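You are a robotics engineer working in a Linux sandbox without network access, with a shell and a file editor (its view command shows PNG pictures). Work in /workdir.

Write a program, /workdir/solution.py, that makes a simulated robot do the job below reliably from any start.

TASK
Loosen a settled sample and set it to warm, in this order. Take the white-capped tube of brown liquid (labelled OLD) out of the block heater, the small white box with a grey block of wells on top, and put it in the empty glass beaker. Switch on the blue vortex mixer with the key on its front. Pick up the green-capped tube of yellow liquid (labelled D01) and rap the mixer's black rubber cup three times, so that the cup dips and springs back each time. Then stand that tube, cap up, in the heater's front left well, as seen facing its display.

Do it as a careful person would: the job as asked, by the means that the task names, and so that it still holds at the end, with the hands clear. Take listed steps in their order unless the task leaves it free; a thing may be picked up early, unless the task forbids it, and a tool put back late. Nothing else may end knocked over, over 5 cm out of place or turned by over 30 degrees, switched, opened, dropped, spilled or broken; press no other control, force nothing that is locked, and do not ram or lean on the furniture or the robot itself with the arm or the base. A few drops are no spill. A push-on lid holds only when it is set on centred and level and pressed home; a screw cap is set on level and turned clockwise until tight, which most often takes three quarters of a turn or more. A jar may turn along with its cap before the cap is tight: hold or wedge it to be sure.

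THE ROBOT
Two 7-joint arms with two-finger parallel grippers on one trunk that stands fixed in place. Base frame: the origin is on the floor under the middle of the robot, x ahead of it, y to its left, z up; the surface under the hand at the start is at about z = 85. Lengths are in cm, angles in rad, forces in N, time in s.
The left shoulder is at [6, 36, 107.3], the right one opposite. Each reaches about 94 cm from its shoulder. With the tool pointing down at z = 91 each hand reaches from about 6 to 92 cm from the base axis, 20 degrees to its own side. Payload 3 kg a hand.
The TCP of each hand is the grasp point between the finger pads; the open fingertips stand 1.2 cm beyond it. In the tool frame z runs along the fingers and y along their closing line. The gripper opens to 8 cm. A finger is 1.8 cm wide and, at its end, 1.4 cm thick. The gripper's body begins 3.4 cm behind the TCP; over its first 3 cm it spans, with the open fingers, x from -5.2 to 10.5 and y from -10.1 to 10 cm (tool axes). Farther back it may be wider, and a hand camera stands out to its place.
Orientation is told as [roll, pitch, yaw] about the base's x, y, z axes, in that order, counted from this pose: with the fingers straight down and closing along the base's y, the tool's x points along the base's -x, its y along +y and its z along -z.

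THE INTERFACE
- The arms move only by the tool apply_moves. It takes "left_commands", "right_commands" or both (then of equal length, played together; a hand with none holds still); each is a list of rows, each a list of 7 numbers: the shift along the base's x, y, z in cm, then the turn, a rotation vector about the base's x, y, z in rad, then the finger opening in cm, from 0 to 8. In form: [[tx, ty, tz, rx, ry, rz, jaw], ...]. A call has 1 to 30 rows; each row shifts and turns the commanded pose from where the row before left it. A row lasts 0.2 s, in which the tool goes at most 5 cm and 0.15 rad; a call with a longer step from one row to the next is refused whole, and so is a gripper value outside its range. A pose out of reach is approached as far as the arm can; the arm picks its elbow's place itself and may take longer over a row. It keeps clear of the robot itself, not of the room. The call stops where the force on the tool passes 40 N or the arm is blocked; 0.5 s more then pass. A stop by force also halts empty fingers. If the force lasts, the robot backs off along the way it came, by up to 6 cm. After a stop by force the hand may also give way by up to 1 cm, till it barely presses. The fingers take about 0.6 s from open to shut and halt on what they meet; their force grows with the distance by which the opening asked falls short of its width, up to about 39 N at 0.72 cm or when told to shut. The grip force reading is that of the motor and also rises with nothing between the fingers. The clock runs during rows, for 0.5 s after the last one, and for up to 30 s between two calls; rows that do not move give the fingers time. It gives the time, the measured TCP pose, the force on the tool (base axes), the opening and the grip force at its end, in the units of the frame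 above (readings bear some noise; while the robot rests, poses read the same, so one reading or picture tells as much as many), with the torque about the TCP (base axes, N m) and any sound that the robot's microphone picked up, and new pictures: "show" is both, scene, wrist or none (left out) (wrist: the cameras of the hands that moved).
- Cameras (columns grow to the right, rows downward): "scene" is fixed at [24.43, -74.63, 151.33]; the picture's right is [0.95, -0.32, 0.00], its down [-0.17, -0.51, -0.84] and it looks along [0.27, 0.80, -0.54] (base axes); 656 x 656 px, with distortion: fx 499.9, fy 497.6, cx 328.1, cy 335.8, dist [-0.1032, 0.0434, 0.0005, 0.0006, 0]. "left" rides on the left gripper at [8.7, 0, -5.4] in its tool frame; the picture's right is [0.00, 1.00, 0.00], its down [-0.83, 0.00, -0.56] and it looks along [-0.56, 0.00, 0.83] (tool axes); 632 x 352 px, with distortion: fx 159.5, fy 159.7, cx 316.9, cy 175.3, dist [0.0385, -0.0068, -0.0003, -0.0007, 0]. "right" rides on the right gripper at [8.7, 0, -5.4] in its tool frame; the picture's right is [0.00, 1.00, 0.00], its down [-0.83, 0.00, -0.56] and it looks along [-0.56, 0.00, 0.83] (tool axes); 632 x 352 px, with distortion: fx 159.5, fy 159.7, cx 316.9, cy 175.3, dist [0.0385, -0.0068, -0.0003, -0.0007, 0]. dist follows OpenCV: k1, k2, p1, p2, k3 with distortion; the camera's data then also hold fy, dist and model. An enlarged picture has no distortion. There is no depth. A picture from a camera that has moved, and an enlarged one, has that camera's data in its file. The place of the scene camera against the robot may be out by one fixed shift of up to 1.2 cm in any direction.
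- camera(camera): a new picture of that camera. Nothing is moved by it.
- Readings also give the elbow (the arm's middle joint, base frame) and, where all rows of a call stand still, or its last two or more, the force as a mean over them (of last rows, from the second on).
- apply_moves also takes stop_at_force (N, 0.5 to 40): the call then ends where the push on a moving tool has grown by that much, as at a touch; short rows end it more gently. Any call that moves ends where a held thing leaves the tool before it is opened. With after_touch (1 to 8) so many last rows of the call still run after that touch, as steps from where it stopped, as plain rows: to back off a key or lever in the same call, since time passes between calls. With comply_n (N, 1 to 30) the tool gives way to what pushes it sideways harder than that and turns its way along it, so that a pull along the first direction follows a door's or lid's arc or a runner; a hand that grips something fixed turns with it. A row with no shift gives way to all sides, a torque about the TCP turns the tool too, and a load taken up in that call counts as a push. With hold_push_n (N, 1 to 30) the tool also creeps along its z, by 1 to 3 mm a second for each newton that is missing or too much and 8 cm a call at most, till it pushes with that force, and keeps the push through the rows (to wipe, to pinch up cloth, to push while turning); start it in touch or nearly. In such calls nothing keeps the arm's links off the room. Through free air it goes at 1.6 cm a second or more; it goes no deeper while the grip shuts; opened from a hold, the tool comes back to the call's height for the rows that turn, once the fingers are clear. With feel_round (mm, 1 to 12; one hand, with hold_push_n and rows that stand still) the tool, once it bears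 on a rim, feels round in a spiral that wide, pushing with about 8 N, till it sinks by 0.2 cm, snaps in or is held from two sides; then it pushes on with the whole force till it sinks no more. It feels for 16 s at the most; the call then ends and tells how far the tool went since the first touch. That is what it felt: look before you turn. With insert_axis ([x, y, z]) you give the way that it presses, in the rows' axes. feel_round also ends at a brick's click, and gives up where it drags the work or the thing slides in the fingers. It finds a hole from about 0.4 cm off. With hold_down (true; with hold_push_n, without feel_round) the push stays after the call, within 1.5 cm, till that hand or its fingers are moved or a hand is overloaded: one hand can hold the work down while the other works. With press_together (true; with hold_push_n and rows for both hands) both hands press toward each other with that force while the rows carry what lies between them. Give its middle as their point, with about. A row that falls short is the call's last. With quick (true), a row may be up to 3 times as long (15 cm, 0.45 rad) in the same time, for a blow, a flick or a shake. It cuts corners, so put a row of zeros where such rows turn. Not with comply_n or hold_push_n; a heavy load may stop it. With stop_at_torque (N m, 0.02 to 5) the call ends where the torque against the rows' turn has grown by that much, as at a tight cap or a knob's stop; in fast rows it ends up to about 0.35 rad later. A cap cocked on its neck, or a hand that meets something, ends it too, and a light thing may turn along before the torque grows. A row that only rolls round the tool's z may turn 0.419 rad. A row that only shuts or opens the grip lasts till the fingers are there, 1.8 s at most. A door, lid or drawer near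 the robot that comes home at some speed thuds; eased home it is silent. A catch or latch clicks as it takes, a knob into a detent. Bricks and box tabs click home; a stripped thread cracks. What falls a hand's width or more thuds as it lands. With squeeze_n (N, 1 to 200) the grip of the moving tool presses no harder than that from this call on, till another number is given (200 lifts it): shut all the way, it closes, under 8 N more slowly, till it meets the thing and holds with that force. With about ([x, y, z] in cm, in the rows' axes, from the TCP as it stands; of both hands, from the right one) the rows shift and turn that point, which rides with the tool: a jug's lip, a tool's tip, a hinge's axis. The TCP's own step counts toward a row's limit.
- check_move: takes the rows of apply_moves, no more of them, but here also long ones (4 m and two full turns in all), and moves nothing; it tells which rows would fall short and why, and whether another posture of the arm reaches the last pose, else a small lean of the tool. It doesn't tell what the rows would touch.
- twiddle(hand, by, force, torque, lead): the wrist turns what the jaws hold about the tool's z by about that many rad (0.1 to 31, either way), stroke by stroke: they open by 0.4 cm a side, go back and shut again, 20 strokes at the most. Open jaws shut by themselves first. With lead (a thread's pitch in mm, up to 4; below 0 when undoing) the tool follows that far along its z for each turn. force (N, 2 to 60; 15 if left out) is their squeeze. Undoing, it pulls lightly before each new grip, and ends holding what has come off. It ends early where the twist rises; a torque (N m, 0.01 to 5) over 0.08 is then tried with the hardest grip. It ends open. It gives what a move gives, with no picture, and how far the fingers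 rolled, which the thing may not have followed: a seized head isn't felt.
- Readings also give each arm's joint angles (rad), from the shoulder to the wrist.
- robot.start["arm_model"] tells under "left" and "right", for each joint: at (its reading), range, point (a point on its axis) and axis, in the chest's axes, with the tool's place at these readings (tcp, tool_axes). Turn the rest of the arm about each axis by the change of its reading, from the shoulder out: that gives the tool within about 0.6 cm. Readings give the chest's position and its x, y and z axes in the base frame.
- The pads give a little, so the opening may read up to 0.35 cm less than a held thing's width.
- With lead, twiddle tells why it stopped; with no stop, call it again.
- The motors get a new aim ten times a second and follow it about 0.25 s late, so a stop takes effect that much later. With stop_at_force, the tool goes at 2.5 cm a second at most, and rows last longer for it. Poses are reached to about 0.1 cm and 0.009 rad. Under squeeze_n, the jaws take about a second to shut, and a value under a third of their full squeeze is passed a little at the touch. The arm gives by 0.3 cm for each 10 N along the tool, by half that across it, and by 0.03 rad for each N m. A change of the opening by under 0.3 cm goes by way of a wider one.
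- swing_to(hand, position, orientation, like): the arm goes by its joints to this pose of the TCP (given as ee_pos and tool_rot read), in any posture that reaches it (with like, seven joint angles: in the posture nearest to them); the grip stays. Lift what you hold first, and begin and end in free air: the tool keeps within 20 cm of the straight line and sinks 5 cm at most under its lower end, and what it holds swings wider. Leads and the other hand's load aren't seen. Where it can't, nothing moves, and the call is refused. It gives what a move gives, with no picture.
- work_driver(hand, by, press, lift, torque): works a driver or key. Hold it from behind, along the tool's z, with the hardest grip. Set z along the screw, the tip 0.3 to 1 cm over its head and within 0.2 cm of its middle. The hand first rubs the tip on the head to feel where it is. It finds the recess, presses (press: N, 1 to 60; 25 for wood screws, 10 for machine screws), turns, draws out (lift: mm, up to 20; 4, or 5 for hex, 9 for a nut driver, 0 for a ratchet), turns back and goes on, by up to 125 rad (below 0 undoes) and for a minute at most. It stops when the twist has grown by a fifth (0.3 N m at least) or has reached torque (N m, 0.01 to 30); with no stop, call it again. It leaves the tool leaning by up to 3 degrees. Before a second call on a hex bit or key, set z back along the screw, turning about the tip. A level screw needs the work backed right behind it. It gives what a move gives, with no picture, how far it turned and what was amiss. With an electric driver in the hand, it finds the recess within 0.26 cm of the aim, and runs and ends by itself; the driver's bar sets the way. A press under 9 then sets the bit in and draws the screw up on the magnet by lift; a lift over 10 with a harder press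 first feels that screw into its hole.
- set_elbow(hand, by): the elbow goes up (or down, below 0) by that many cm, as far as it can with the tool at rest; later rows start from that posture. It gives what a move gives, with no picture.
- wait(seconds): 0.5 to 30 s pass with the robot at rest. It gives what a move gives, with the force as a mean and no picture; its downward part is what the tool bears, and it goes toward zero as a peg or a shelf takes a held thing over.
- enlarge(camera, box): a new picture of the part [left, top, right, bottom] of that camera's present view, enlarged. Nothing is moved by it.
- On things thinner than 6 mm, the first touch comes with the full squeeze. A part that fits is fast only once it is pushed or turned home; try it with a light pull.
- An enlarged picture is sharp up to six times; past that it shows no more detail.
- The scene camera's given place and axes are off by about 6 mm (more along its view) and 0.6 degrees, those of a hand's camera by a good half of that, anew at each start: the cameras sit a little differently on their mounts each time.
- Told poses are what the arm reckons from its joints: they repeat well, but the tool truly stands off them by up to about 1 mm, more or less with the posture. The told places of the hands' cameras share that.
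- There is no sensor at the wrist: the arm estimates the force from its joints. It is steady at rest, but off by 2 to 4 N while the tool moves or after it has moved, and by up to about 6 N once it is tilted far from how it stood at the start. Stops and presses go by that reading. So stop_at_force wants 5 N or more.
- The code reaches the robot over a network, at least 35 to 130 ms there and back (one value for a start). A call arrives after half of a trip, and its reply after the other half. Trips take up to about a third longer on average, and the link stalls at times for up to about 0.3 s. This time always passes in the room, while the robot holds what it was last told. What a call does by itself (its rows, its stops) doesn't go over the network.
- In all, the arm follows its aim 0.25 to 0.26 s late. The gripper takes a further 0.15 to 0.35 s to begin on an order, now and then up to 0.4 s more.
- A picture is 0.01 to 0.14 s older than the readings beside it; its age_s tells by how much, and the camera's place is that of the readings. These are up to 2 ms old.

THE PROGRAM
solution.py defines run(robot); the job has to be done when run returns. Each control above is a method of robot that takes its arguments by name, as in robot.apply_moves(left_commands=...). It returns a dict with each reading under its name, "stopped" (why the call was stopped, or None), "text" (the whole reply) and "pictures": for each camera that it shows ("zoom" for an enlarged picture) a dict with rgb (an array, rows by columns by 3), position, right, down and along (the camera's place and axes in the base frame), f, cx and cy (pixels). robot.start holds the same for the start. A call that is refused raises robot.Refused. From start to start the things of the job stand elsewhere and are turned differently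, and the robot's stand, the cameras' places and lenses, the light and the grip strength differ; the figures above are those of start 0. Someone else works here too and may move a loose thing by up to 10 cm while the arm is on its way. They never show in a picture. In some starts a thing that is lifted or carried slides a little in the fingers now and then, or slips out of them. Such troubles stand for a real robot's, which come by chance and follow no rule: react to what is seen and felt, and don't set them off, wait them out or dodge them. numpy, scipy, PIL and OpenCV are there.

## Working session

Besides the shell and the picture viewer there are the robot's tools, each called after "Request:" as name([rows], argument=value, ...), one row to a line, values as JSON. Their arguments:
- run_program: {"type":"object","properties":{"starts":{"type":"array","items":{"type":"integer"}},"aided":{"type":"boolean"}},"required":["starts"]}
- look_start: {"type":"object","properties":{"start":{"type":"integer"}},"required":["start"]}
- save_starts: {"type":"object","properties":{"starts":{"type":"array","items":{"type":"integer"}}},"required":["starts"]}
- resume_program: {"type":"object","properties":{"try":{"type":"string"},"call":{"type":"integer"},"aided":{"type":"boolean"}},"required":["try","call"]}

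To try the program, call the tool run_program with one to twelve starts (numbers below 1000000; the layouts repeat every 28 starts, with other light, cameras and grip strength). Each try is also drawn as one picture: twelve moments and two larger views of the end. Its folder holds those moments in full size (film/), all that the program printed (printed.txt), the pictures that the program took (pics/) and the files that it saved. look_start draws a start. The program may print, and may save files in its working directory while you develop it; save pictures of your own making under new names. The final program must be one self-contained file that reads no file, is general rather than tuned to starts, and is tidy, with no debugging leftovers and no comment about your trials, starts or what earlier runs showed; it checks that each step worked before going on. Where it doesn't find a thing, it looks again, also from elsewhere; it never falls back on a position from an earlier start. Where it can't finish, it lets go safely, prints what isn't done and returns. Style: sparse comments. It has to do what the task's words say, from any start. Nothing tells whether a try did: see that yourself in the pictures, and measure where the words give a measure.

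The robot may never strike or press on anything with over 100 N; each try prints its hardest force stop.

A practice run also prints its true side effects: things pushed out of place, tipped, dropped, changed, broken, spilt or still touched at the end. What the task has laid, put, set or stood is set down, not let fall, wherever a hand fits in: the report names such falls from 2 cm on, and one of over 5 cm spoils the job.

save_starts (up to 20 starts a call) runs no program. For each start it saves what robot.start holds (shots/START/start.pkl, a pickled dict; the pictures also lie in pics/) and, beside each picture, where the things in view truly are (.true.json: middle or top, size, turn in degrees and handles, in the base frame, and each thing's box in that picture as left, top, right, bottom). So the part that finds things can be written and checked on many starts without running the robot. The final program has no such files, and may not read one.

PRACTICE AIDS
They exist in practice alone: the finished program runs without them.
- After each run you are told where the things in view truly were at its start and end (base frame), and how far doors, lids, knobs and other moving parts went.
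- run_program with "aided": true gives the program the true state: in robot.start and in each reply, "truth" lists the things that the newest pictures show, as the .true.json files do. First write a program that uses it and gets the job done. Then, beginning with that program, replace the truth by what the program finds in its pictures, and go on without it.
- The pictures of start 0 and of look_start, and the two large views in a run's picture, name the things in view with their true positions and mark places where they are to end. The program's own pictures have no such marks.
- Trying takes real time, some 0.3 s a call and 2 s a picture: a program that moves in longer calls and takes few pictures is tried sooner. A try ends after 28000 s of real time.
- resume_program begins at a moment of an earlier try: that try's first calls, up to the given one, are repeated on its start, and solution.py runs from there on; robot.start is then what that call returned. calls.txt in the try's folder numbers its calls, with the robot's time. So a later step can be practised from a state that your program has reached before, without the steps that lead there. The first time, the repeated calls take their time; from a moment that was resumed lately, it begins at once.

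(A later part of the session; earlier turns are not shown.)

View /workdir/dev/sheet_026.png

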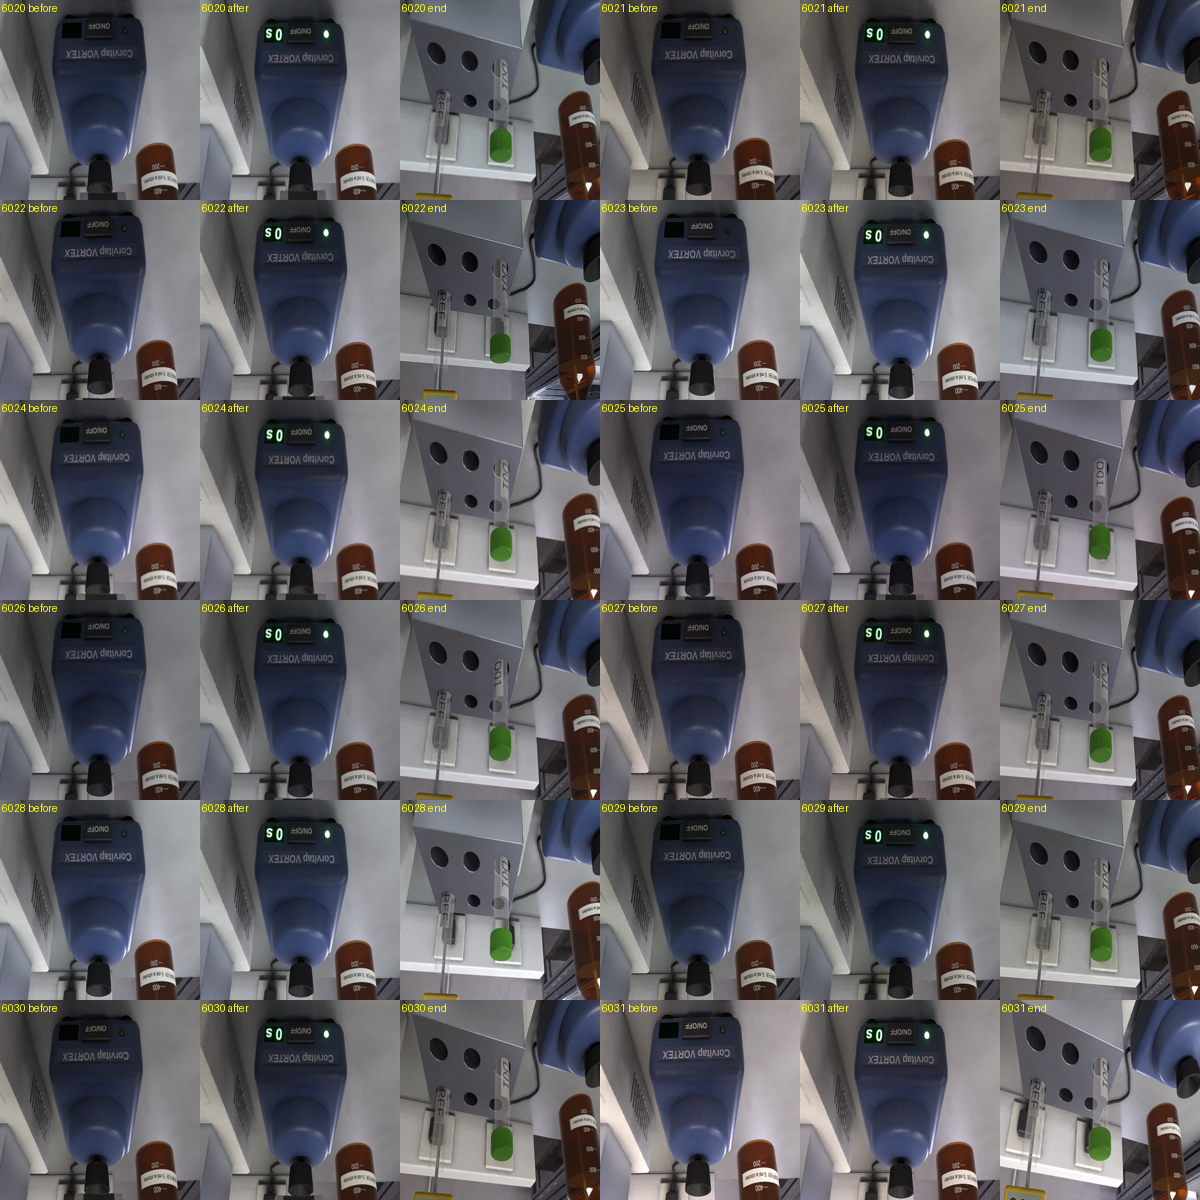

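Request:
run_program(starts=[6032,6033,6034,6035,6036,6037,6038,6039,6040,6041,6042,6043])

```text
start 6032: the program ran to its end; ended at 115 s after 81 calls; force stops 0; side effects: none; picture: runs/027_start6032/film.png
truly, at the start (base frame, cm): waste tube middle [78.0, -22.5, 98.5], turned -90.0 degrees; lab beaker middle [51.0, -31.9, 89.7], turned -158.0 degrees; vortex mixer key middle [70.9, -8.5, 87.6], slid to -0.0 (shut 0.0, open 0.2); test tube middle [46.1, 5.8, 91.2], turned -90.0 degrees; vortex cup middle [78.0, -8.5, 95.5], slid to -0.0 (shut 0.0, open 0.3); front left heater well top [78.0, -22.5, 92.6], turned -90.0 degrees; cell light button middle [60.8, 29.0, 114.0], slid to -0.0 (shut 0.0, open 0.2); bottle cap middle [53.0, -51.0, 97.6], turned -90.0 degrees; tube cap middle [56.0, 10.0, 96.7], turned -118.0 degrees; tube cap middle [60.0, 5.8, 96.7], turned -43.0 degrees; tube cap middle [56.0, 16.2, 96.7], turned -140.0 degrees; tube cap middle [62.0, 14.1, 96.7], turned -136.0 degrees; tube cap middle [78.0, -22.5, 104.0], turned -90.0 degrees; tube cap middle [46.1, 5.8, 96.7], turned -90.0 degrees; spray bottle trigger middle [48.3, -62.0, 107.5], turned to -0.0 degrees (shut 0.0, open 20.0); stem thermometer middle [82.9, -29.5, 101.4], turned -90.0 degrees
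truly, at the end (base frame, cm): waste tube middle [50.7, -32.0, 91.3], turned -96.0 degrees; lab beaker middle [51.0, -31.9, 89.7], turned -158.0 degrees; vortex mixer key middle [70.9, -8.5, 87.6], slid to -0.0 (shut 0.0, open 0.2); test tube middle [78.0, -22.6, 98.5], turned -126.0 degrees; vortex cup middle [78.0, -8.5, 95.5], slid to -0.0 (shut 0.0, open 0.3); front left heater well top [78.0, -22.5, 92.6], turned -90.0 degrees; spray bottle trigger middle [48.3, -62.0, 107.5], turned to -0.0 degrees (shut 0.0, open 20.0); cell light button middle [60.8, 29.0, 114.0], slid to -0.0 (shut 0.0, open 0.2); tube cap middle [50.7, -32.0, 96.8], turned -96.0 degrees; bottle cap middle [53.0, -51.0, 97.6], turned -90.0 degrees; sponge middle [31.5, -49.5, 86.6]; waste bottle middle [53.0, -51.0, 91.7], turned -90.0 degrees; spray bottle middle [52.0, -62.0, 98.5], turned 0.0 degrees; tube cap middle [56.0, 16.2, 96.7], turned -140.0 degrees; stirring rod middle [30.5, -20.0, 85.3], turned -84.0 degrees; centrifuge start key middle [62.8, -54.5, 94.0], slid to -0.0 (shut 0.0, open 0.2)
truly, parts that move: vortex mixer key slides from 0 (shut) to 2 (open) mm: -0 at the start, -0 to -0 on the way, -0 at the end; vortex cup slides from 0 (shut) to 3 (open) mm: -0 at the start, -0 to -0 on the way, -0 at the end; cell light button slides from 0 (shut) to 2 (open) mm: -0 at the start, -0 to -0 on the way, -0 at the end; spray bottle trigger turns from 0 (shut) to 20 (open) degrees: -0 at the start, -0 to -0 on the way, -0 at the end; heater key slides from 0 (shut) to 2 (open) mm: -0 at the start, -0 to -0 on the way, -0 at the end; centrifuge lid turns from 0 (shut) to 95 (open) degrees: -0 at the start, -0 to -0 on the way, -0 at the end; centrifuge start key slides from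 0 (shut) to 2 (open) mm: -0 at the start, -0 to -0 on the way, -0 at the end; dispenser plunger slides from 0 (shut) to 28 (open) mm: -0 at the start, -0 to -0 on the way, -0 at the end
All steps are done.

start 6033: the program ran to its end; ended at 119 s after 82 calls; force stops 0; side effects: none; picture: runs/027_start6033/film.png
truly, at the start (base frame, cm): waste tube middle [78.0, -12.5, 98.5], turned -90.0 degrees; lab beaker middle [53.6, -15.5, 89.7], turned -4.0 degrees; vortex mixer key middle [70.9, 1.5, 87.6], slid to -0.0 (shut 0.0, open 0.2); test tube middle [46.1, 15.8, 91.2], turned -90.0 degrees; vortex cup middle [78.0, 1.5, 95.5], slid to -0.0 (shut 0.0, open 0.3); front left heater well top [78.0, -12.5, 92.6], turned -90.0 degrees; cell light button middle [60.9, 39.0, 114.0], slid to -0.0 (shut 0.0, open 0.2); tube cap middle [56.0, 26.2, 96.7], turned -140.0 degrees; bottle cap middle [53.0, -41.0, 97.6], turned -90.0 degrees; tube cap middle [56.0, 19.9, 96.7], turned -118.0 degrees; tube cap middle [62.0, 24.1, 96.7], turned -136.0 degrees; tube cap middle [60.0, 15.8, 96.7], turned -43.0 degrees; tube cap middle [46.1, 15.8, 96.7], turned -90.0 degrees; spray bottle trigger middle [48.3, -52.0, 107.5], turned to -0.0 degrees (shut 0.0, open 20.0); waste bottle middle [53.0, -41.0, 91.7], turned -90.0 degrees; empty tube middle [56.0, 26.2, 91.2], turned -140.0 degrees
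truly, at the end (base frame, cm): waste tube middle [53.9, -15.6, 91.3], turned -86.0 degrees; lab beaker middle [53.7, -15.5, 89.7], turned -4.0 degrees; vortex mixer key middle [70.9, 1.5, 87.6], slid to -0.0 (shut 0.0, open 0.2); test tube middle [78.1, -12.5, 98.5], turned -126.0 degrees; vortex cup middle [78.0, 1.5, 95.5], slid to -0.0 (shut 0.0, open 0.3); front left heater well top [78.0, -12.5, 92.6], turned -90.0 degrees; spray bottle trigger middle [48.3, -52.0, 107.5], turned to -0.0 degrees (shut 0.0, open 20.0); cell light button middle [60.9, 39.0, 114.0], slid to -0.0 (shut 0.0, open 0.2); bottle cap middle [53.0, -41.0, 97.6], turned -90.0 degrees; sponge middle [31.5, -39.5, 86.6]; spray bottle middle [52.0, -52.0, 98.5], turned 0.0 degrees; tube cap middle [56.0, 26.2, 96.7], turned -140.0 degrees; waste bottle middle [53.0, -41.0, 91.7], turned -90.0 degrees; tube cap middle [56.0, 19.9, 96.7], turned -118.0 degrees; tube cap middle [53.9, -15.6, 96.8], turned -86.0 degrees; empty tube middle [56.0, 26.2, 91.2], turned -140.0 degrees
truly, parts that move: vortex mixer key slides from 0 (shut) to 2 (open) mm: -0 at the start, -0 to -0 on the way, -0 at the end; vortex cup slides from 0 (shut) to 3 (open) mm: -0 at the start, -0 to -0 on the way, -0 at the end; cell light button slides from 0 (shut) to 2 (open) mm: -0 at the start, -0 to -0 on the way, -0 at the end; spray bottle trigger turns from 0 (shut) to 20 (open) degrees: -0 at the start, -0 to -0 on the way, -0 at the end; heater key slides from 0 (shut) to 2 (open) mm: -0 at the start, -0 to -0 on the way, -0 at the end; centrifuge start key slides from 0 (shut) to 2 (open) mm: -0 at the start, -0 to -0 on the way, -0 at the end; centrifuge lid turns from 0 (shut) to 95 (open) degrees: -0 at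 the start, -0 to -0 on the way, -0 at the end; centrifuge stop key slides from 0 (shut) to 2 (open) mm: -0 at the start, -0 to -0 on the way, -0 at the end
All steps are done.

start 6034: the program ran to its end; ended at 116 s after 81 calls; force stops 0; side effects: none; picture: runs/027_start6034/film.png
truly, at the start (base frame, cm): waste tube middle [78.0, -22.5, 98.5], turned -90.0 degrees; lab beaker middle [47.0, -41.6, 89.7], turned 106.0 degrees; vortex mixer key middle [70.9, -8.5, 87.6], slid to -0.0 (shut 0.0, open 0.2); test tube middle [46.1, 5.8, 91.2], turned -90.0 degrees; vortex cup middle [78.0, -8.5, 95.5], slid to -0.0 (shut 0.0, open 0.3); front left heater well top [78.0, -22.5, 92.6], turned -90.0 degrees; cell light button middle [60.8, 29.0, 114.0], slid to -0.0 (shut 0.0, open 0.2); tube cap middle [60.0, 5.8, 96.7], turned -43.0 degrees; tube cap middle [56.0, 10.0, 96.7], turned -118.0 degrees; tube cap middle [62.0, 14.1, 96.7], turned -136.0 degrees; tube cap middle [56.0, 16.2, 96.7], turned -140.0 degrees; spray bottle trigger middle [48.3, -62.0, 107.5], turned to -0.0 degrees (shut 0.0, open 20.0); tube cap middle [46.1, 5.8, 96.7], turned -90.0 degrees; bottle cap middle [53.0, -51.0, 97.6], turned -90.0 degrees; empty tube middle [60.0, 5.8, 91.2], turned -43.0 degrees; empty tube middle [56.0, 10.0, 91.2], turned -118.0 degrees
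truly, at the end (base frame, cm): waste tube middle [47.0, -41.3, 91.3], turned -138.0 degrees; lab beaker middle [47.1, -41.6, 89.7], turned 106.0 degrees; vortex mixer key middle [70.9, -8.5, 87.6], slid to -0.0 (shut 0.0, open 0.2); test tube middle [77.9, -22.4, 98.5], turned -126.0 degrees; vortex cup middle [78.0, -8.5, 95.5], slid to -0.0 (shut 0.0, open 0.3); front left heater well top [78.0, -22.5, 92.6], turned -90.0 degrees; tube cap middle [47.0, -41.3, 96.8], turned -138.0 degrees; spray bottle trigger middle [48.3, -62.0, 107.5], turned to -0.0 degrees (shut 0.0, open 20.0); cell light button middle [60.8, 29.0, 114.0], slid to -0.0 (shut 0.0, open 0.2); bottle cap middle [53.0, -51.0, 97.6], turned -90.0 degrees; sponge middle [31.5, -49.5, 86.6]; waste bottle middle [53.0, -51.0, 91.7], turned -90.0 degrees; spray bottle middle [52.0, -62.0, 98.5], turned 0.0 degrees; tube cap middle [56.0, 16.2, 96.7], turned -140.0 degrees; stirring rod middle [30.5, -20.0, 85.3], turned -84.0 degrees; centrifuge start key middle [62.8, -54.5, 94.0], slid to -0.0 (shut 0.0, open 0.2)
truly, parts that move: vortex mixer key slides from 0 (shut) to 2 (open) mm: -0 at the start, -0 to -0 on the way, -0 at the end; vortex cup slides from 0 (shut) to 3 (open) mm: -0 at the start, -0 to -0 on the way, -0 at the end; cell light button slides from 0 (shut) to 2 (open) mm: -0 at the start, -0 to -0 on the way, -0 at the end; spray bottle trigger turns from 0 (shut) to 20 (open) degrees: -0 at the start, -0 to -0 on the way, -0 at the end; centrifuge lid turns from 0 (shut) to 95 (open) degrees: -0 at the start, -0 to -0 on the way, -0 at the end; centrifuge start key slides from 0 (shut) to 2 (open) mm: -0 at the start, -0 to -0 on the way, -0 at the end; centrifuge stop key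 slides from 0 (shut) to 2 (open) mm: -0 at the start, -0 to -0 on the way, -0 at the end; heater key slides from 0 (shut) to 2 (open) mm: -0 at the start, -0 to -0 on the way, -0 at the end
All steps are done.

start 6035: the program ran to its end; ended at 97 s after 76 calls; force stops 0; side effects: none; picture: runs/027_start6035/film.png
truly, at the start (base frame, cm): waste tube middle [78.0, -22.5, 98.5], turned -90.0 degrees; lab beaker middle [39.8, -28.0, 89.7], turned 52.0 degrees; vortex mixer key middle [70.9, -8.5, 87.6], slid to -0.0 (shut 0.0, open 0.2); test tube middle [46.1, 5.8, 91.2], turned -90.0 degrees; vortex cup middle [78.0, -8.5, 95.5], slid to -0.0 (shut 0.0, open 0.3); front left heater well top [78.0, -22.5, 92.6], turned -90.0 degrees; cell light button middle [60.8, 29.0, 114.0], slid to -0.0 (shut 0.0, open 0.2); tube cap middle [56.0, 10.0, 96.7], turned -118.0 degrees; tube cap middle [56.0, 16.2, 96.7], turned -140.0 degrees; tube cap middle [62.0, 14.1, 96.7], turned -136.0 degrees; tube cap middle [60.0, 5.8, 96.7], turned -43.0 degrees; tube cap middle [46.1, 5.8, 96.7], turned -90.0 degrees; empty tube middle [56.0, 10.0, 91.2], turned -118.0 degrees; empty tube middle [56.0, 16.2, 91.2], turned -140.0 degrees; bottle cap middle [53.0, -51.0, 97.6], turned -90.0 degrees; balance tube middle [62.0, 14.1, 91.2], turned -136.0 degrees
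truly, at the end (base frame, cm): waste tube middle [39.8, -28.0, 91.3], turned -17.0 degrees; lab beaker middle [39.7, -28.1, 89.7], turned 52.0 degrees; vortex mixer key middle [70.9, -8.5, 87.6], slid to -0.0 (shut 0.0, open 0.2); test tube middle [78.0, -22.6, 98.5], turned -127.0 degrees; vortex cup middle [78.0, -8.5, 95.5], slid to -0.0 (shut 0.0, open 0.3); front left heater well top [78.0, -22.5, 92.6], turned -90.0 degrees; tube cap middle [39.8, -28.0, 96.8], turned -17.0 degrees; spray bottle trigger middle [48.3, -62.0, 107.5], turned to -0.0 degrees (shut 0.0, open 20.0); cell light button middle [60.8, 29.0, 114.0], slid to -0.0 (shut 0.0, open 0.2); bottle cap middle [53.0, -51.0, 97.6], turned -90.0 degrees; sponge middle [31.5, -49.5, 86.6]; waste bottle middle [53.0, -51.0, 91.7], turned -90.0 degrees; spray bottle middle [52.0, -62.0, 98.5], turned 0.0 degrees; stirring rod middle [30.5, -20.0, 85.3], turned -84.0 degrees; tube cap middle [56.0, 16.2, 96.7], turned -140.0 degrees; centrifuge start key middle [62.8, -54.5, 94.0], slid to -0.0 (shut 0.0, open 0.2)
truly, parts that move: vortex mixer key slides from 0 (shut) to 2 (open) mm: -0 at the start, -0 to -0 on the way, -0 at the end; vortex cup slides from 0 (shut) to 3 (open) mm: -0 at the start, -0 to -0 on the way, -0 at the end; cell light button slides from 0 (shut) to 2 (open) mm: -0 at the start, -0 to -0 on the way, -0 at the end; heater key slides from 0 (shut) to 2 (open) mm: -0 at the start, -0 to -0 on the way, -0 at the end; spray bottle trigger turns from 0 (shut) to 20 (open) degrees: -0 at the start, -0 to -0 on the way, -0 at the end; centrifuge start key slides from 0 (shut) to 2 (open) mm: -0 at the start, -0 to -0 on the way, -0 at the end; centrifuge lid turns from 0 (shut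) to 95 (open) degrees: -0 at the start, -0 to -0 on the way, -0 at the end; dispenser plunger slides from 0 (shut) to 28 (open) mm: -0 at the start, -0 to -0 on the way, -0 at the end
All steps are done.

start 6036: the program ran to its end; ended at 96 s after 75 calls; force stops 0; side effects: none; picture: runs/027_start6036/film.png
truly, at the start (base frame, cm): waste tube middle [78.0, -22.5, 98.5], turned -90.0 degrees; lab beaker middle [51.0, -17.0, 89.7], turned -34.0 degrees; vortex mixer key middle [70.9, -8.5, 87.6], slid to -0.0 (shut 0.0, open 0.2); test tube middle [46.1, 5.8, 91.2], turned -90.0 degrees; vortex cup middle [78.0, -8.5, 95.5], slid to -0.0 (shut 0.0, open 0.3); front left heater well top [78.0, -22.5, 92.6], turned -90.0 degrees; cell light button middle [60.9, 29.0, 114.0], slid to -0.0 (shut 0.0, open 0.2); tube cap middle [78.0, -22.5, 104.0], turned -90.0 degrees; stem thermometer middle [82.9, -29.5, 101.4], turned -90.0 degrees; tube cap middle [56.0, 9.9, 96.7], turned -118.0 degrees; tube cap middle [60.0, 5.8, 96.7], turned -43.0 degrees; tube cap middle [62.0, 14.1, 96.7], turned -136.0 degrees; tube cap middle [56.0, 16.2, 96.7], turned -140.0 degrees; tube cap middle [46.1, 5.8, 96.7], turned -90.0 degrees; dummy tube middle [82.6, -29.5, 98.5], turned -90.0 degrees; centrifuge lid middle [77.8, -51.0, 102.8], turned to -0.0 degrees (shut 0.0, open 95.0)
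truly, at the end (base frame, cm): waste tube middle [51.4, -17.2, 91.3], turned -78.0 degrees; lab beaker middle [51.1, -17.1, 89.7], turned -34.0 degrees; vortex mixer key middle [70.9, -8.5, 87.6], slid to -0.0 (shut 0.0, open 0.2); test tube middle [77.9, -22.6, 98.5], turned -128.0 degrees; vortex cup middle [78.0, -8.5, 95.5], slid to -0.0 (shut 0.0, open 0.3); front left heater well top [78.0, -22.5, 92.6], turned -90.0 degrees; spray bottle trigger middle [48.3, -62.0, 107.5], turned to -0.0 degrees (shut 0.0, open 20.0); cell light button middle [60.9, 29.0, 114.0], slid to -0.0 (shut 0.0, open 0.2); bottle cap middle [53.0, -51.0, 97.6], turned -90.0 degrees; sponge middle [31.5, -49.5, 86.6]; tube cap middle [51.4, -17.2, 96.8], turned -78.0 degrees; waste bottle middle [53.0, -51.0, 91.7], turned -90.0 degrees; spray bottle middle [52.0, -62.0, 98.5], turned 0.0 degrees; tube cap middle [56.0, 16.2, 96.7], turned -140.0 degrees; stirring rod middle [30.5, -20.0, 85.3], turned -84.0 degrees; centrifuge start key middle [62.8, -54.5, 94.0], slid to -0.0 (shut 0.0, open 0.2)
truly, parts that move: vortex mixer key slides from 0 (shut) to 2 (open) mm: -0 at the start, -0 to -0 on the way, -0 at the end; vortex cup slides from 0 (shut) to 3 (open) mm: -0 at the start, -0 to -0 on the way, -0 at the end; cell light button slides from 0 (shut) to 2 (open) mm: -0 at the start, -0 to -0 on the way, -0 at the end; centrifuge lid turns from 0 (shut) to 95 (open) degrees: -0 at the start, -0 to -0 on the way, -0 at the end; heater key slides from 0 (shut) to 2 (open) mm: -0 at the start, -0 to -0 on the way, -0 at the end; spray bottle trigger turns from 0 (shut) to 20 (open) degrees: -0 at the start, -0 to -0 on the way, -0 at the end; centrifuge start key slides from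 0 (shut) to 2 (open) mm: -0 at the start, -0 to -0 on the way, -0 at the end; dispenser plunger slides from 0 (shut) to 28 (open) mm: -0 at the start, -0 to -0 on the way, -0 at the end
All steps are done.

start 6037: the program ran to its end; ended at 119 s after 82 calls; force stops 0; side effects: none; picture: runs/027_start6037/film.png
truly, at the start (base frame, cm): waste tube middle [78.0, -22.5, 98.5], turned -90.0 degrees; lab beaker middle [43.7, -36.0, 89.7], turned -96.0 degrees; vortex mixer key middle [70.9, -8.5, 87.6], slid to -0.0 (shut 0.0, open 0.2); test tube middle [46.1, 5.8, 91.2], turned -90.0 degrees; vortex cup middle [78.0, -8.5, 95.5], slid to -0.0 (shut 0.0, open 0.3); front left heater well top [78.0, -22.5, 92.6], turned -90.0 degrees; cell light button middle [60.9, 29.0, 114.0], slid to -0.0 (shut 0.0, open 0.2); tube cap middle [56.0, 9.9, 96.7], turned -118.0 degrees; tube cap middle [56.0, 16.2, 96.7], turned -140.0 degrees; tube cap middle [60.0, 5.8, 96.7], turned -43.0 degrees; tube cap middle [62.0, 14.1, 96.7], turned -136.0 degrees; tube cap middle [46.1, 5.8, 96.7], turned -90.0 degrees; empty tube middle [56.0, 9.9, 91.2], turned -118.0 degrees; empty tube middle [56.0, 16.2, 91.2], turned -140.0 degrees; empty tube middle [60.0, 5.8, 91.2], turned -43.0 degrees; balance tube middle [62.0, 14.1, 91.2], turned -136.0 degrees
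truly, at the end (base frame, cm): waste tube middle [43.6, -36.2, 91.3], turned -152.0 degrees; lab beaker middle [43.7, -36.1, 89.7], turned -96.0 degrees; vortex mixer key middle [70.9, -8.5, 87.6], slid to -0.0 (shut 0.0, open 0.2); test tube middle [78.1, -22.6, 98.5], turned -126.0 degrees; vortex cup middle [78.0, -8.5, 95.5], slid to -0.0 (shut 0.0, open 0.3); front left heater well top [78.0, -22.5, 92.6], turned -90.0 degrees; tube cap middle [43.6, -36.2, 96.8], turned -152.0 degrees; spray bottle trigger middle [48.3, -62.0, 107.5], turned to -0.0 degrees (shut 0.0, open 20.0); cell light button middle [60.9, 29.0, 114.0], slid to -0.0 (shut 0.0, open 0.2); bottle cap middle [53.0, -51.0, 97.6], turned -90.0 degrees; sponge middle [31.5, -49.5, 86.6]; waste bottle middle [53.0, -51.0, 91.7], turned -90.0 degrees; spray bottle middle [52.0, -62.0, 98.5], turned 0.0 degrees; stirring rod middle [30.5, -20.0, 85.3], turned -84.0 degrees; tube cap middle [56.0, 16.2, 96.7], turned -140.0 degrees; centrifuge start key middle [62.8, -54.5, 94.0], slid to -0.0 (shut 0.0, open 0.2)
truly, parts that move: vortex mixer key slides from 0 (shut) to 2 (open) mm: -0 at the start, -0 to -0 on the way, -0 at the end; vortex cup slides from 0 (shut) to 3 (open) mm: -0 at the start, -0 to -0 on the way, -0 at the end; cell light button slides from 0 (shut) to 2 (open) mm: -0 at the start, -0 to -0 on the way, -0 at the end; centrifuge lid turns from 0 (shut) to 95 (open) degrees: -0 at the start, -0 to -0 on the way, -0 at the end; spray bottle trigger turns from 0 (shut) to 20 (open) degrees: -0 at the start, -0 to -0 on the way, -0 at the end; centrifuge start key slides from 0 (shut) to 2 (open) mm: -0 at the start, -0 to -0 on the way, -0 at the end; heater key slides from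 0 (shut) to 2 (open) mm: -0 at the start, -0 to -0 on the way, -0 at the end; centrifuge stop key slides from 0 (shut) to 2 (open) mm: -0 at the start, -0 to -0 on the way, -0 at the end
All steps are done.

start 6038: the program ran to its end; ended at 98 s after 75 calls; force stops 0; side effects: none; picture: runs/027_start6038/film.png
truly, at the start (base frame, cm): waste tube middle [78.0, -27.5, 98.5], turned -90.0 degrees; lab beaker middle [43.4, -12.5, 89.7], turned 120.0 degrees; vortex mixer key middle [70.9, -13.5, 87.6], slid to -0.0 (shut 0.0, open 0.2); test tube middle [46.1, 0.8, 91.2], turned -90.0 degrees; vortex cup middle [78.0, -13.5, 95.5], slid to -0.0 (shut 0.0, open 0.3); front left heater well top [78.0, -27.5, 92.6], turned -90.0 degrees; cell light button middle [60.8, 24.0, 114.0], slid to -0.0 (shut 0.0, open 0.2); tube cap middle [62.0, 9.1, 96.7], turned -136.0 degrees; tube cap middle [56.0, 11.2, 96.7], turned -140.0 degrees; tube cap middle [56.0, 5.0, 96.7], turned -118.0 degrees; tube cap middle [60.0, 0.8, 96.7], turned -43.0 degrees; tube cap middle [46.1, 0.8, 96.7], turned -90.0 degrees; balance tube middle [62.0, 9.1, 91.2], turned -136.0 degrees; empty tube middle [56.0, 11.2, 91.2], turned -140.0 degrees; empty tube middle [56.0, 5.0, 91.2], turned -118.0 degrees; bottle cap middle [53.0, -56.0, 97.6], turned -90.0 degrees
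truly, at the end (base frame, cm): waste tube middle [43.4, -12.2, 91.3], turned -65.0 degrees; lab beaker middle [43.4, -12.4, 89.7], turned 120.0 degrees; vortex mixer key middle [70.9, -13.5, 87.6], slid to -0.0 (shut 0.0, open 0.2); test tube middle [78.0, -27.5, 98.5], turned -116.0 degrees; vortex cup middle [78.0, -13.5, 95.5], slid to -0.0 (shut 0.0, open 0.3); front left heater well top [78.0, -27.5, 92.6], turned -90.0 degrees; cell light button middle [60.8, 24.0, 114.0], slid to -0.0 (shut 0.0, open 0.2); spray bottle trigger middle [48.3, -67.0, 107.5], turned to -0.0 degrees (shut 0.0, open 20.0); bottle cap middle [53.0, -56.0, 97.6], turned -90.0 degrees; sponge middle [31.5, -54.5, 86.6]; tube cap middle [43.4, -12.2, 96.8], turned -65.0 degrees; stirring rod middle [30.5, -25.0, 85.3], turned -84.0 degrees; waste bottle middle [53.0, -56.0, 91.7], turned -90.0 degrees; spray bottle middle [52.0, -67.0, 98.5], turned 0.0 degrees
truly, parts that move: vortex mixer key slides from 0 (shut) to 2 (open) mm: -0 at the start, -0 to -0 on the way, -0 at the end; vortex cup slides from 0 (shut) to 3 (open) mm: -0 at the start, -0 to -0 on the way, -0 at the end; cell light button slides from 0 (shut) to 2 (open) mm: -0 at the start, -0 to -0 on the way, -0 at the end; spray bottle trigger turns from 0 (shut) to 20 (open) degrees: -0 at the start, -0 to -0 on the way, -0 at the end; heater key slides from 0 (shut) to 2 (open) mm: -0 at the start, -0 to -0 on the way, -0 at the end; centrifuge start key slides from 0 (shut) to 2 (open) mm: -0 at the start, -0 to -0 on the way, -0 at the end; centrifuge lid turns from 0 (shut) to 95 (open) degrees: -0 at the start, -0 to -0 on the way, -0 at the end; dispenser plunger slides from 0 (shut) to 28 (open) mm: -0 at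 the start, -0 to -0 on the way, -0 at the end
All steps are done.

start 6039: the program ran to its end; ended at 105 s after 75 calls; force stops 0; side effects: none; picture: runs/027_start6039/film.png
truly, at the start (base frame, cm): waste tube middle [83.0, -22.5, 98.5], turned -90.0 degrees; lab beaker middle [52.3, -14.3, 89.7], turned -154.0 degrees; vortex mixer key middle [75.9, -8.5, 87.6], slid to -0.0 (shut 0.0, open 0.2); test tube middle [51.1, 5.8, 91.2], turned -90.0 degrees; vortex cup middle [83.0, -8.5, 95.5], slid to -0.0 (shut 0.0, open 0.3); front left heater well top [83.0, -22.5, 92.6], turned -90.0 degrees; cell light button middle [65.9, 29.0, 114.0], slid to -0.0 (shut 0.0, open 0.2); tube cap middle [83.0, -22.5, 104.0], turned -90.0 degrees; bottle cap middle [58.0, -51.0, 97.6], turned -90.0 degrees; tube cap middle [61.0, 16.2, 96.7], turned -140.0 degrees; tube cap middle [61.0, 9.9, 96.7], turned -118.0 degrees; tube cap middle [51.1, 5.8, 96.7], turned -90.0 degrees; heater key middle [71.9, -30.7, 88.8], slid to -0.0 (shut 0.0, open 0.2); stem thermometer middle [87.9, -29.5, 101.4], turned -90.0 degrees; tube cap middle [67.0, 14.1, 96.7], turned -136.0 degrees; tube cap middle [65.0, 5.8, 96.7], turned -43.0 degrees
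truly, at the end (base frame, cm): waste tube middle [51.9, -14.4, 91.3], turned -75.0 degrees; lab beaker middle [52.2, -14.3, 89.7], turned -154.0 degrees; vortex mixer key middle [75.9, -8.5, 87.6], slid to -0.0 (shut 0.0, open 0.2); test tube middle [83.0, -22.5, 98.5], turned -123.0 degrees; vortex cup middle [83.0, -8.5, 95.5], slid to -0.0 (shut 0.0, open 0.3); front left heater well top [83.0, -22.5, 92.6], turned -90.0 degrees; spray bottle trigger middle [53.3, -62.0, 107.5], turned to -0.0 degrees (shut 0.0, open 20.0); cell light button middle [65.9, 29.0, 114.0], slid to -0.0 (shut 0.0, open 0.2); bottle cap middle [58.0, -51.0, 97.6], turned -90.0 degrees; sponge middle [36.5, -49.5, 86.6]; tube cap middle [51.9, -14.4, 96.8], turned -75.0 degrees; stirring rod middle [35.5, -20.0, 85.3], turned -84.0 degrees; waste bottle middle [58.0, -51.0, 91.7], turned -90.0 degrees; spray bottle middle [57.0, -62.0, 98.5], turned 0.0 degrees
truly, parts that move: vortex mixer key slides from 0 (shut) to 2 (open) mm: -0 at the start, -0 to -0 on the way, -0 at the end; vortex cup slides from 0 (shut) to 3 (open) mm: -0 at the start, -0 to -0 on the way, -0 at the end; cell light button slides from 0 (shut) to 2 (open) mm: -0 at the start, -0 to -0 on the way, -0 at the end; heater key slides from 0 (shut) to 2 (open) mm: -0 at the start, -0 to -0 on the way, -0 at the end; spray bottle trigger turns from 0 (shut) to 20 (open) degrees: -0 at the start, -0 to -0 on the way, -0 at the end; centrifuge start key slides from 0 (shut) to 2 (open) mm: -0 at the start, -0 to -0 on the way, -0 at the end; centrifuge lid turns from 0 (shut) to 95 (open) degrees: -0 at the start, -0 to -0 on the way, -0 at the end; top drawer slides from 0 (shut) to 475 (open) mm: 0 at the start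, 0 to 0 on the way, 0 at the end
All steps are done.

start 6040: the program ran to its end; ended at 117 s after 79 calls; force stops 0; side effects: none; picture: runs/027_start6040/film.png
truly, at the start (base frame, cm): waste tube middle [78.0, -2.5, 98.5], turned -90.0 degrees; lab beaker middle [56.9, -19.6, 89.7], turned 67.0 degrees; vortex mixer key middle [70.9, 11.5, 87.6], slid to -0.0 (shut 0.0, open 0.2); test tube middle [46.1, 25.8, 91.2], turned -90.0 degrees; vortex cup middle [78.0, 11.5, 95.5], slid to -0.0 (shut 0.0, open 0.3); front left heater well top [78.0, -2.5, 92.6], turned -90.0 degrees; tube cap middle [46.1, 25.8, 96.7], turned -90.0 degrees; centrifuge lid middle [77.8, -31.0, 102.8], turned to -0.0 degrees (shut 0.0, open 95.0); tube cap middle [56.0, 29.9, 96.7], turned -118.0 degrees; cell light button middle [60.9, 49.0, 114.0], slid to -0.0 (shut 0.0, open 0.2); tube cap middle [60.0, 25.8, 96.7], turned -43.0 degrees; tube cap middle [56.0, 36.2, 96.7], turned -140.0 degrees; bottle cap middle [53.0, -31.0, 97.6], turned -90.0 degrees; tube cap middle [62.0, 34.1, 96.7], turned -136.0 degrees; stem thermometer middle [82.9, -9.5, 101.4], turned -90.0 degrees; centrifuge start key middle [62.8, -34.5, 94.0], slid to -0.0 (shut 0.0, open 0.2)
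truly, at the end (base frame, cm): waste tube middle [57.0, -19.3, 91.3], turned -108.0 degrees; lab beaker middle [56.9, -19.6, 89.7], turned 67.0 degrees; vortex mixer key middle [70.9, 11.5, 87.6], slid to -0.0 (shut 0.0, open 0.2); test tube middle [77.9, -2.5, 98.5], turned -122.0 degrees; vortex cup middle [78.0, 11.5, 95.5], slid to -0.0 (shut 0.0, open 0.3); front left heater well top [78.0, -2.5, 92.6], turned -90.0 degrees; spray bottle trigger middle [48.3, -42.0, 107.5], turned to -0.0 degrees (shut 0.0, open 20.0); cell light button middle [60.9, 49.0, 114.0], slid to -0.0 (shut 0.0, open 0.2); bottle cap middle [53.0, -31.0, 97.6], turned -90.0 degrees; spray bottle middle [52.0, -42.0, 98.5], turned 0.0 degrees; tube cap middle [56.0, 36.2, 96.7], turned -140.0 degrees; tube cap middle [56.0, 29.9, 96.7], turned -118.0 degrees; sponge middle [31.5, -29.5, 86.6]; waste bottle middle [53.0, -31.0, 91.7], turned -90.0 degrees; empty tube middle [56.0, 36.2, 91.2], turned -140.0 degrees; tube cap middle [62.0, 34.1, 96.7], turned -136.0 degrees
truly, parts that move: vortex mixer key slides from 0 (shut) to 2 (open) mm: -0 at the start, -0 to -0 on the way, -0 at the end; vortex cup slides from 0 (shut) to 3 (open) mm: -0 at the start, -0 to -0 on the way, -0 at the end; centrifuge lid turns from 0 (shut) to 95 (open) degrees: -0 at the start, -0 to -0 on the way, -0 at the end; cell light button slides from 0 (shut) to 2 (open) mm: -0 at the start, -0 to -0 on the way, -0 at the end; centrifuge start key slides from 0 (shut) to 2 (open) mm: -0 at the start, -0 to -0 on the way, -0 at the end; centrifuge stop key slides from 0 (shut) to 2 (open) mm: -0 at the start, -0 to -0 on the way, -0 at the end; spray bottle trigger turns from 0 (shut) to 20 (open) degrees: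 -0 at the start, -0 to -0 on the way, -0 at the end; heater key slides from 0 (shut) to 2 (open) mm: -0 at the start, -0 to -0 on the way, -0 at the end
All steps are done.

start 6041: the program ran to its end; ended at 97 s after 75 calls; force stops 0; side effects: none; picture: runs/027_start6041/film.png
truly, at the start (base frame, cm): waste tube middle [83.0, -17.5, 98.5], turned -90.0 degrees; lab beaker middle [50.8, -1.6, 89.7], turned -83.0 degrees; vortex mixer key middle [75.9, -3.5, 87.6], slid to -0.0 (shut 0.0, open 0.2); test tube middle [51.1, 10.8, 91.2], turned -90.0 degrees; vortex cup middle [83.0, -3.5, 95.5], slid to -0.0 (shut 0.0, open 0.3); front left heater well top [83.0, -17.5, 92.6], turned -90.0 degrees; cell light button middle [65.8, 34.0, 114.0], slid to -0.0 (shut 0.0, open 0.2); tube cap middle [61.0, 21.2, 96.7], turned -140.0 degrees; tube cap middle [61.0, 15.0, 96.7], turned -118.0 degrees; tube cap middle [67.0, 19.1, 96.7], turned -136.0 degrees; tube cap middle [65.0, 10.8, 96.7], turned -43.0 degrees; tube cap middle [51.1, 10.8, 96.7], turned -90.0 degrees; empty tube middle [61.0, 21.2, 91.2], turned -140.0 degrees; empty tube middle [61.0, 15.0, 91.2], turned -118.0 degrees; bottle cap middle [58.0, -46.0, 97.6], turned -90.0 degrees; balance tube middle [67.0, 19.1, 91.2], turned -136.0 degrees
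truly, at the end (base frame, cm): waste tube middle [50.8, -1.8, 91.3], turned -66.0 degrees; lab beaker middle [50.8, -1.6, 89.7], turned -83.0 degrees; vortex mixer key middle [75.9, -3.5, 87.6], slid to -0.0 (shut 0.0, open 0.2); test tube middle [82.9, -17.6, 98.5], turned -123.0 degrees; vortex cup middle [83.0, -3.5, 95.5], slid to -0.0 (shut 0.0, open 0.3); front left heater well top [83.0, -17.5, 92.6], turned -90.0 degrees; spray bottle trigger middle [53.3, -57.0, 107.5], turned to -0.0 degrees (shut 0.0, open 20.0); cell light button middle [65.8, 34.0, 114.0], slid to -0.0 (shut 0.0, open 0.2); bottle cap middle [58.0, -46.0, 97.6], turned -90.0 degrees; sponge middle [36.5, -44.5, 86.6]; spray bottle middle [57.0, -57.0, 98.5], turned 0.0 degrees; waste bottle middle [58.0, -46.0, 91.7], turned -90.0 degrees; tube cap middle [61.0, 21.2, 96.7], turned -140.0 degrees
truly, parts that move: vortex mixer key slides from 0 (shut) to 2 (open) mm: -0 at the start, -0 to -0 on the way, -0 at the end; vortex cup slides from 0 (shut) to 3 (open) mm: -0 at the start, -0 to -0 on the way, -0 at the end; cell light button slides from 0 (shut) to 2 (open) mm: -0 at the start, -0 to -0 on the way, -0 at the end; spray bottle trigger turns from 0 (shut) to 20 (open) degrees: -0 at the start, -0 to -0 on the way, -0 at the end; heater key slides from 0 (shut) to 2 (open) mm: -0 at the start, -0 to -0 on the way, -0 at the end; centrifuge start key slides from 0 (shut) to 2 (open) mm: -0 at the start, -0 to -0 on the way, -0 at the end; centrifuge lid turns from 0 (shut) to 95 (open) degrees: -0 at the start, -0 to -0 on the way, -0 at the end; centrifuge stop key slides from 0 (shut) to 2 (open) mm: -0 at the start, -0 to -0 on the way, -0 at the end
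All steps are done.

start 6042: the program ran to its end; ended at 118 s after 82 calls; force stops 0; side effects: none; picture: runs/027_start6042/film.png
truly, at the start (base frame, cm): waste tube middle [78.0, -22.5, 98.5], turned -90.0 degrees; lab beaker middle [53.3, -27.3, 89.7], turned -103.0 degrees; vortex mixer key middle [70.9, -8.5, 87.6], slid to -0.0 (shut 0.0, open 0.2); test tube middle [46.1, 5.8, 91.2], turned -90.0 degrees; vortex cup middle [78.0, -8.5, 95.5], slid to -0.0 (shut 0.0, open 0.3); front left heater well top [78.0, -22.5, 92.6], turned -90.0 degrees; cell light button middle [60.8, 29.0, 114.0], slid to -0.0 (shut 0.0, open 0.2); tube cap middle [56.0, 16.2, 96.7], turned -140.0 degrees; tube cap middle [56.0, 10.0, 96.7], turned -118.0 degrees; tube cap middle [62.0, 14.1, 96.7], turned -136.0 degrees; tube cap middle [46.1, 5.8, 96.7], turned -90.0 degrees; tube cap middle [60.0, 5.8, 96.7], turned -43.0 degrees; empty tube middle [56.0, 16.2, 91.2], turned -140.0 degrees; empty tube middle [56.0, 10.0, 91.2], turned -118.0 degrees; balance tube middle [62.0, 14.1, 91.2], turned -136.0 degrees; tube cap middle [78.0, -22.5, 104.0], turned -90.0 degrees
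truly, at the end (base frame, cm): waste tube middle [53.2, -27.3, 91.3], turned -90.0 degrees; lab beaker middle [53.3, -27.2, 89.7], turned -103.0 degrees; vortex mixer key middle [70.9, -8.5, 87.6], slid to -0.0 (shut 0.0, open 0.2); test tube middle [78.1, -22.5, 98.5], turned -127.0 degrees; vortex cup middle [78.0, -8.5, 95.5], slid to -0.0 (shut 0.0, open 0.3); front left heater well top [78.0, -22.5, 92.6], turned -90.0 degrees; spray bottle trigger middle [48.3, -62.0, 107.5], turned to -0.0 degrees (shut 0.0, open 20.0); cell light button middle [60.8, 29.0, 114.0], slid to -0.0 (shut 0.0, open 0.2); bottle cap middle [53.0, -51.0, 97.6], turned -90.0 degrees; tube cap middle [53.2, -27.3, 96.8], turned -90.0 degrees; sponge middle [31.5, -49.5, 86.6]; waste bottle middle [53.0, -51.0, 91.7], turned -90.0 degrees; spray bottle middle [52.0, -62.0, 98.5], turned 0.0 degrees; stirring rod middle [30.5, -20.0, 85.3], turned -84.0 degrees; tube cap middle [56.0, 16.2, 96.7], turned -140.0 degrees; centrifuge start key middle [62.8, -54.5, 94.0], slid to -0.0 (shut 0.0, open 0.2)
truly, parts that move: vortex mixer key slides from 0 (shut) to 2 (open) mm: -0 at the start, -0 to -0 on the way, -0 at the end; vortex cup slides from 0 (shut) to 3 (open) mm: -0 at the start, -0 to -0 on the way, -0 at the end; cell light button slides from 0 (shut) to 2 (open) mm: -0 at the start, -0 to -0 on the way, -0 at the end; centrifuge lid turns from 0 (shut) to 95 (open) degrees: -0 at the start, -0 to -0 on the way, -0 at the end; heater key slides from 0 (shut) to 2 (open) mm: -0 at the start, -0 to -0 on the way, -0 at the end; spray bottle trigger turns from 0 (shut) to 20 (open) degrees: -0 at the start, -0 to -0 on the way, -0 at the end; centrifuge start key slides from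 0 (shut) to 2 (open) mm: -0 at the start, -0 to -0 on the way, -0 at the end; dispenser plunger slides from 0 (shut) to 28 (open) mm: -0 at the start, -0 to -0 on the way, -0 at the end
All steps are done.

start 6043: the program ran to its end; ended at 102 s after 77 calls; force stops 0; side effects: none; picture: runs/027_start6043/film.png
truly, at the start (base frame, cm): waste tube middle [78.0, -27.5, 98.5], turned -90.0 degrees; lab beaker middle [50.6, -27.8, 89.7], turned 4.0 degrees; vortex mixer key middle [70.9, -13.5, 87.6], slid to -0.0 (shut 0.0, open 0.2); test tube middle [46.1, 0.8, 91.2], turned -90.0 degrees; vortex cup middle [78.0, -13.5, 95.5], slid to -0.0 (shut 0.0, open 0.3); front left heater well top [78.0, -27.5, 92.6], turned -90.0 degrees; cell light button middle [60.8, 24.0, 114.0], slid to -0.0 (shut 0.0, open 0.2); tube cap middle [62.0, 9.1, 96.7], turned -136.0 degrees; tube cap middle [56.0, 11.2, 96.7], turned -140.0 degrees; tube cap middle [56.0, 5.0, 96.7], turned -118.0 degrees; tube cap middle [60.0, 0.8, 96.7], turned -43.0 degrees; tube cap middle [46.1, 0.8, 96.7], turned -90.0 degrees; balance tube middle [62.0, 9.1, 91.2], turned -136.0 degrees; empty tube middle [56.0, 11.2, 91.2], turned -140.0 degrees; empty tube middle [56.0, 5.0, 91.2], turned -118.0 degrees; empty tube middle [60.0, 0.8, 91.2], turned -43.0 degrees
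truly, at the end (base frame, cm): waste tube middle [50.8, -27.7, 91.3], turned -87.0 degrees; lab beaker middle [50.6, -27.8, 89.7], turned 4.0 degrees; vortex mixer key middle [70.9, -13.5, 87.6], slid to -0.0 (shut 0.0, open 0.2); test tube middle [78.1, -27.5, 98.5], turned -126.0 degrees; vortex cup middle [78.0, -13.5, 95.5], slid to -0.0 (shut 0.0, open 0.3); front left heater well top [78.0, -27.5, 92.6], turned -90.0 degrees; cell light button middle [60.8, 24.0, 114.0], slid to -0.0 (shut 0.0, open 0.2); tube cap middle [50.8, -27.7, 96.8], turned -87.0 degrees; spray bottle trigger middle [48.3, -67.0, 107.5], turned to -0.0 degrees (shut 0.0, open 20.0); bottle cap middle [53.0, -56.0, 97.6], turned -90.0 degrees; sponge middle [31.5, -54.5, 86.6]; stirring rod middle [30.5, -25.0, 85.3], turned -84.0 degrees; waste bottle middle [53.0, -56.0, 91.7], turned -90.0 degrees; spray bottle middle [52.0, -67.0, 98.5], turned 0.0 degrees
truly, parts that move: vortex mixer key slides from 0 (shut) to 2 (open) mm: -0 at the start, -0 to -0 on the way, -0 at the end; vortex cup slides from 0 (shut) to 3 (open) mm: -0 at the start, -0 to -0 on the way, -0 at the end; cell light button slides from 0 (shut) to 2 (open) mm: -0 at the start, -0 to -0 on the way, -0 at the end; spray bottle trigger turns from 0 (shut) to 20 (open) degrees: -0 at the start, -0 to -0 on the way, -0 at the end; heater key slides from 0 (shut) to 2 (open) mm: -0 at the start, -0 to -0 on the way, -0 at the end; centrifuge lid turns from 0 (shut) to 95 (open) degrees: -0 at the start, -0 to -0 on the way, -0 at the end; centrifuge start key slides from 0 (shut) to 2 (open) mm: -0 at the start, -0 to -0 on the way, -0 at the end; dispenser plunger slides from 0 (shut) to 28 (open) mm: -0 at the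 start, -0 to -0 on the way, -0 at the end
All steps are done.
```

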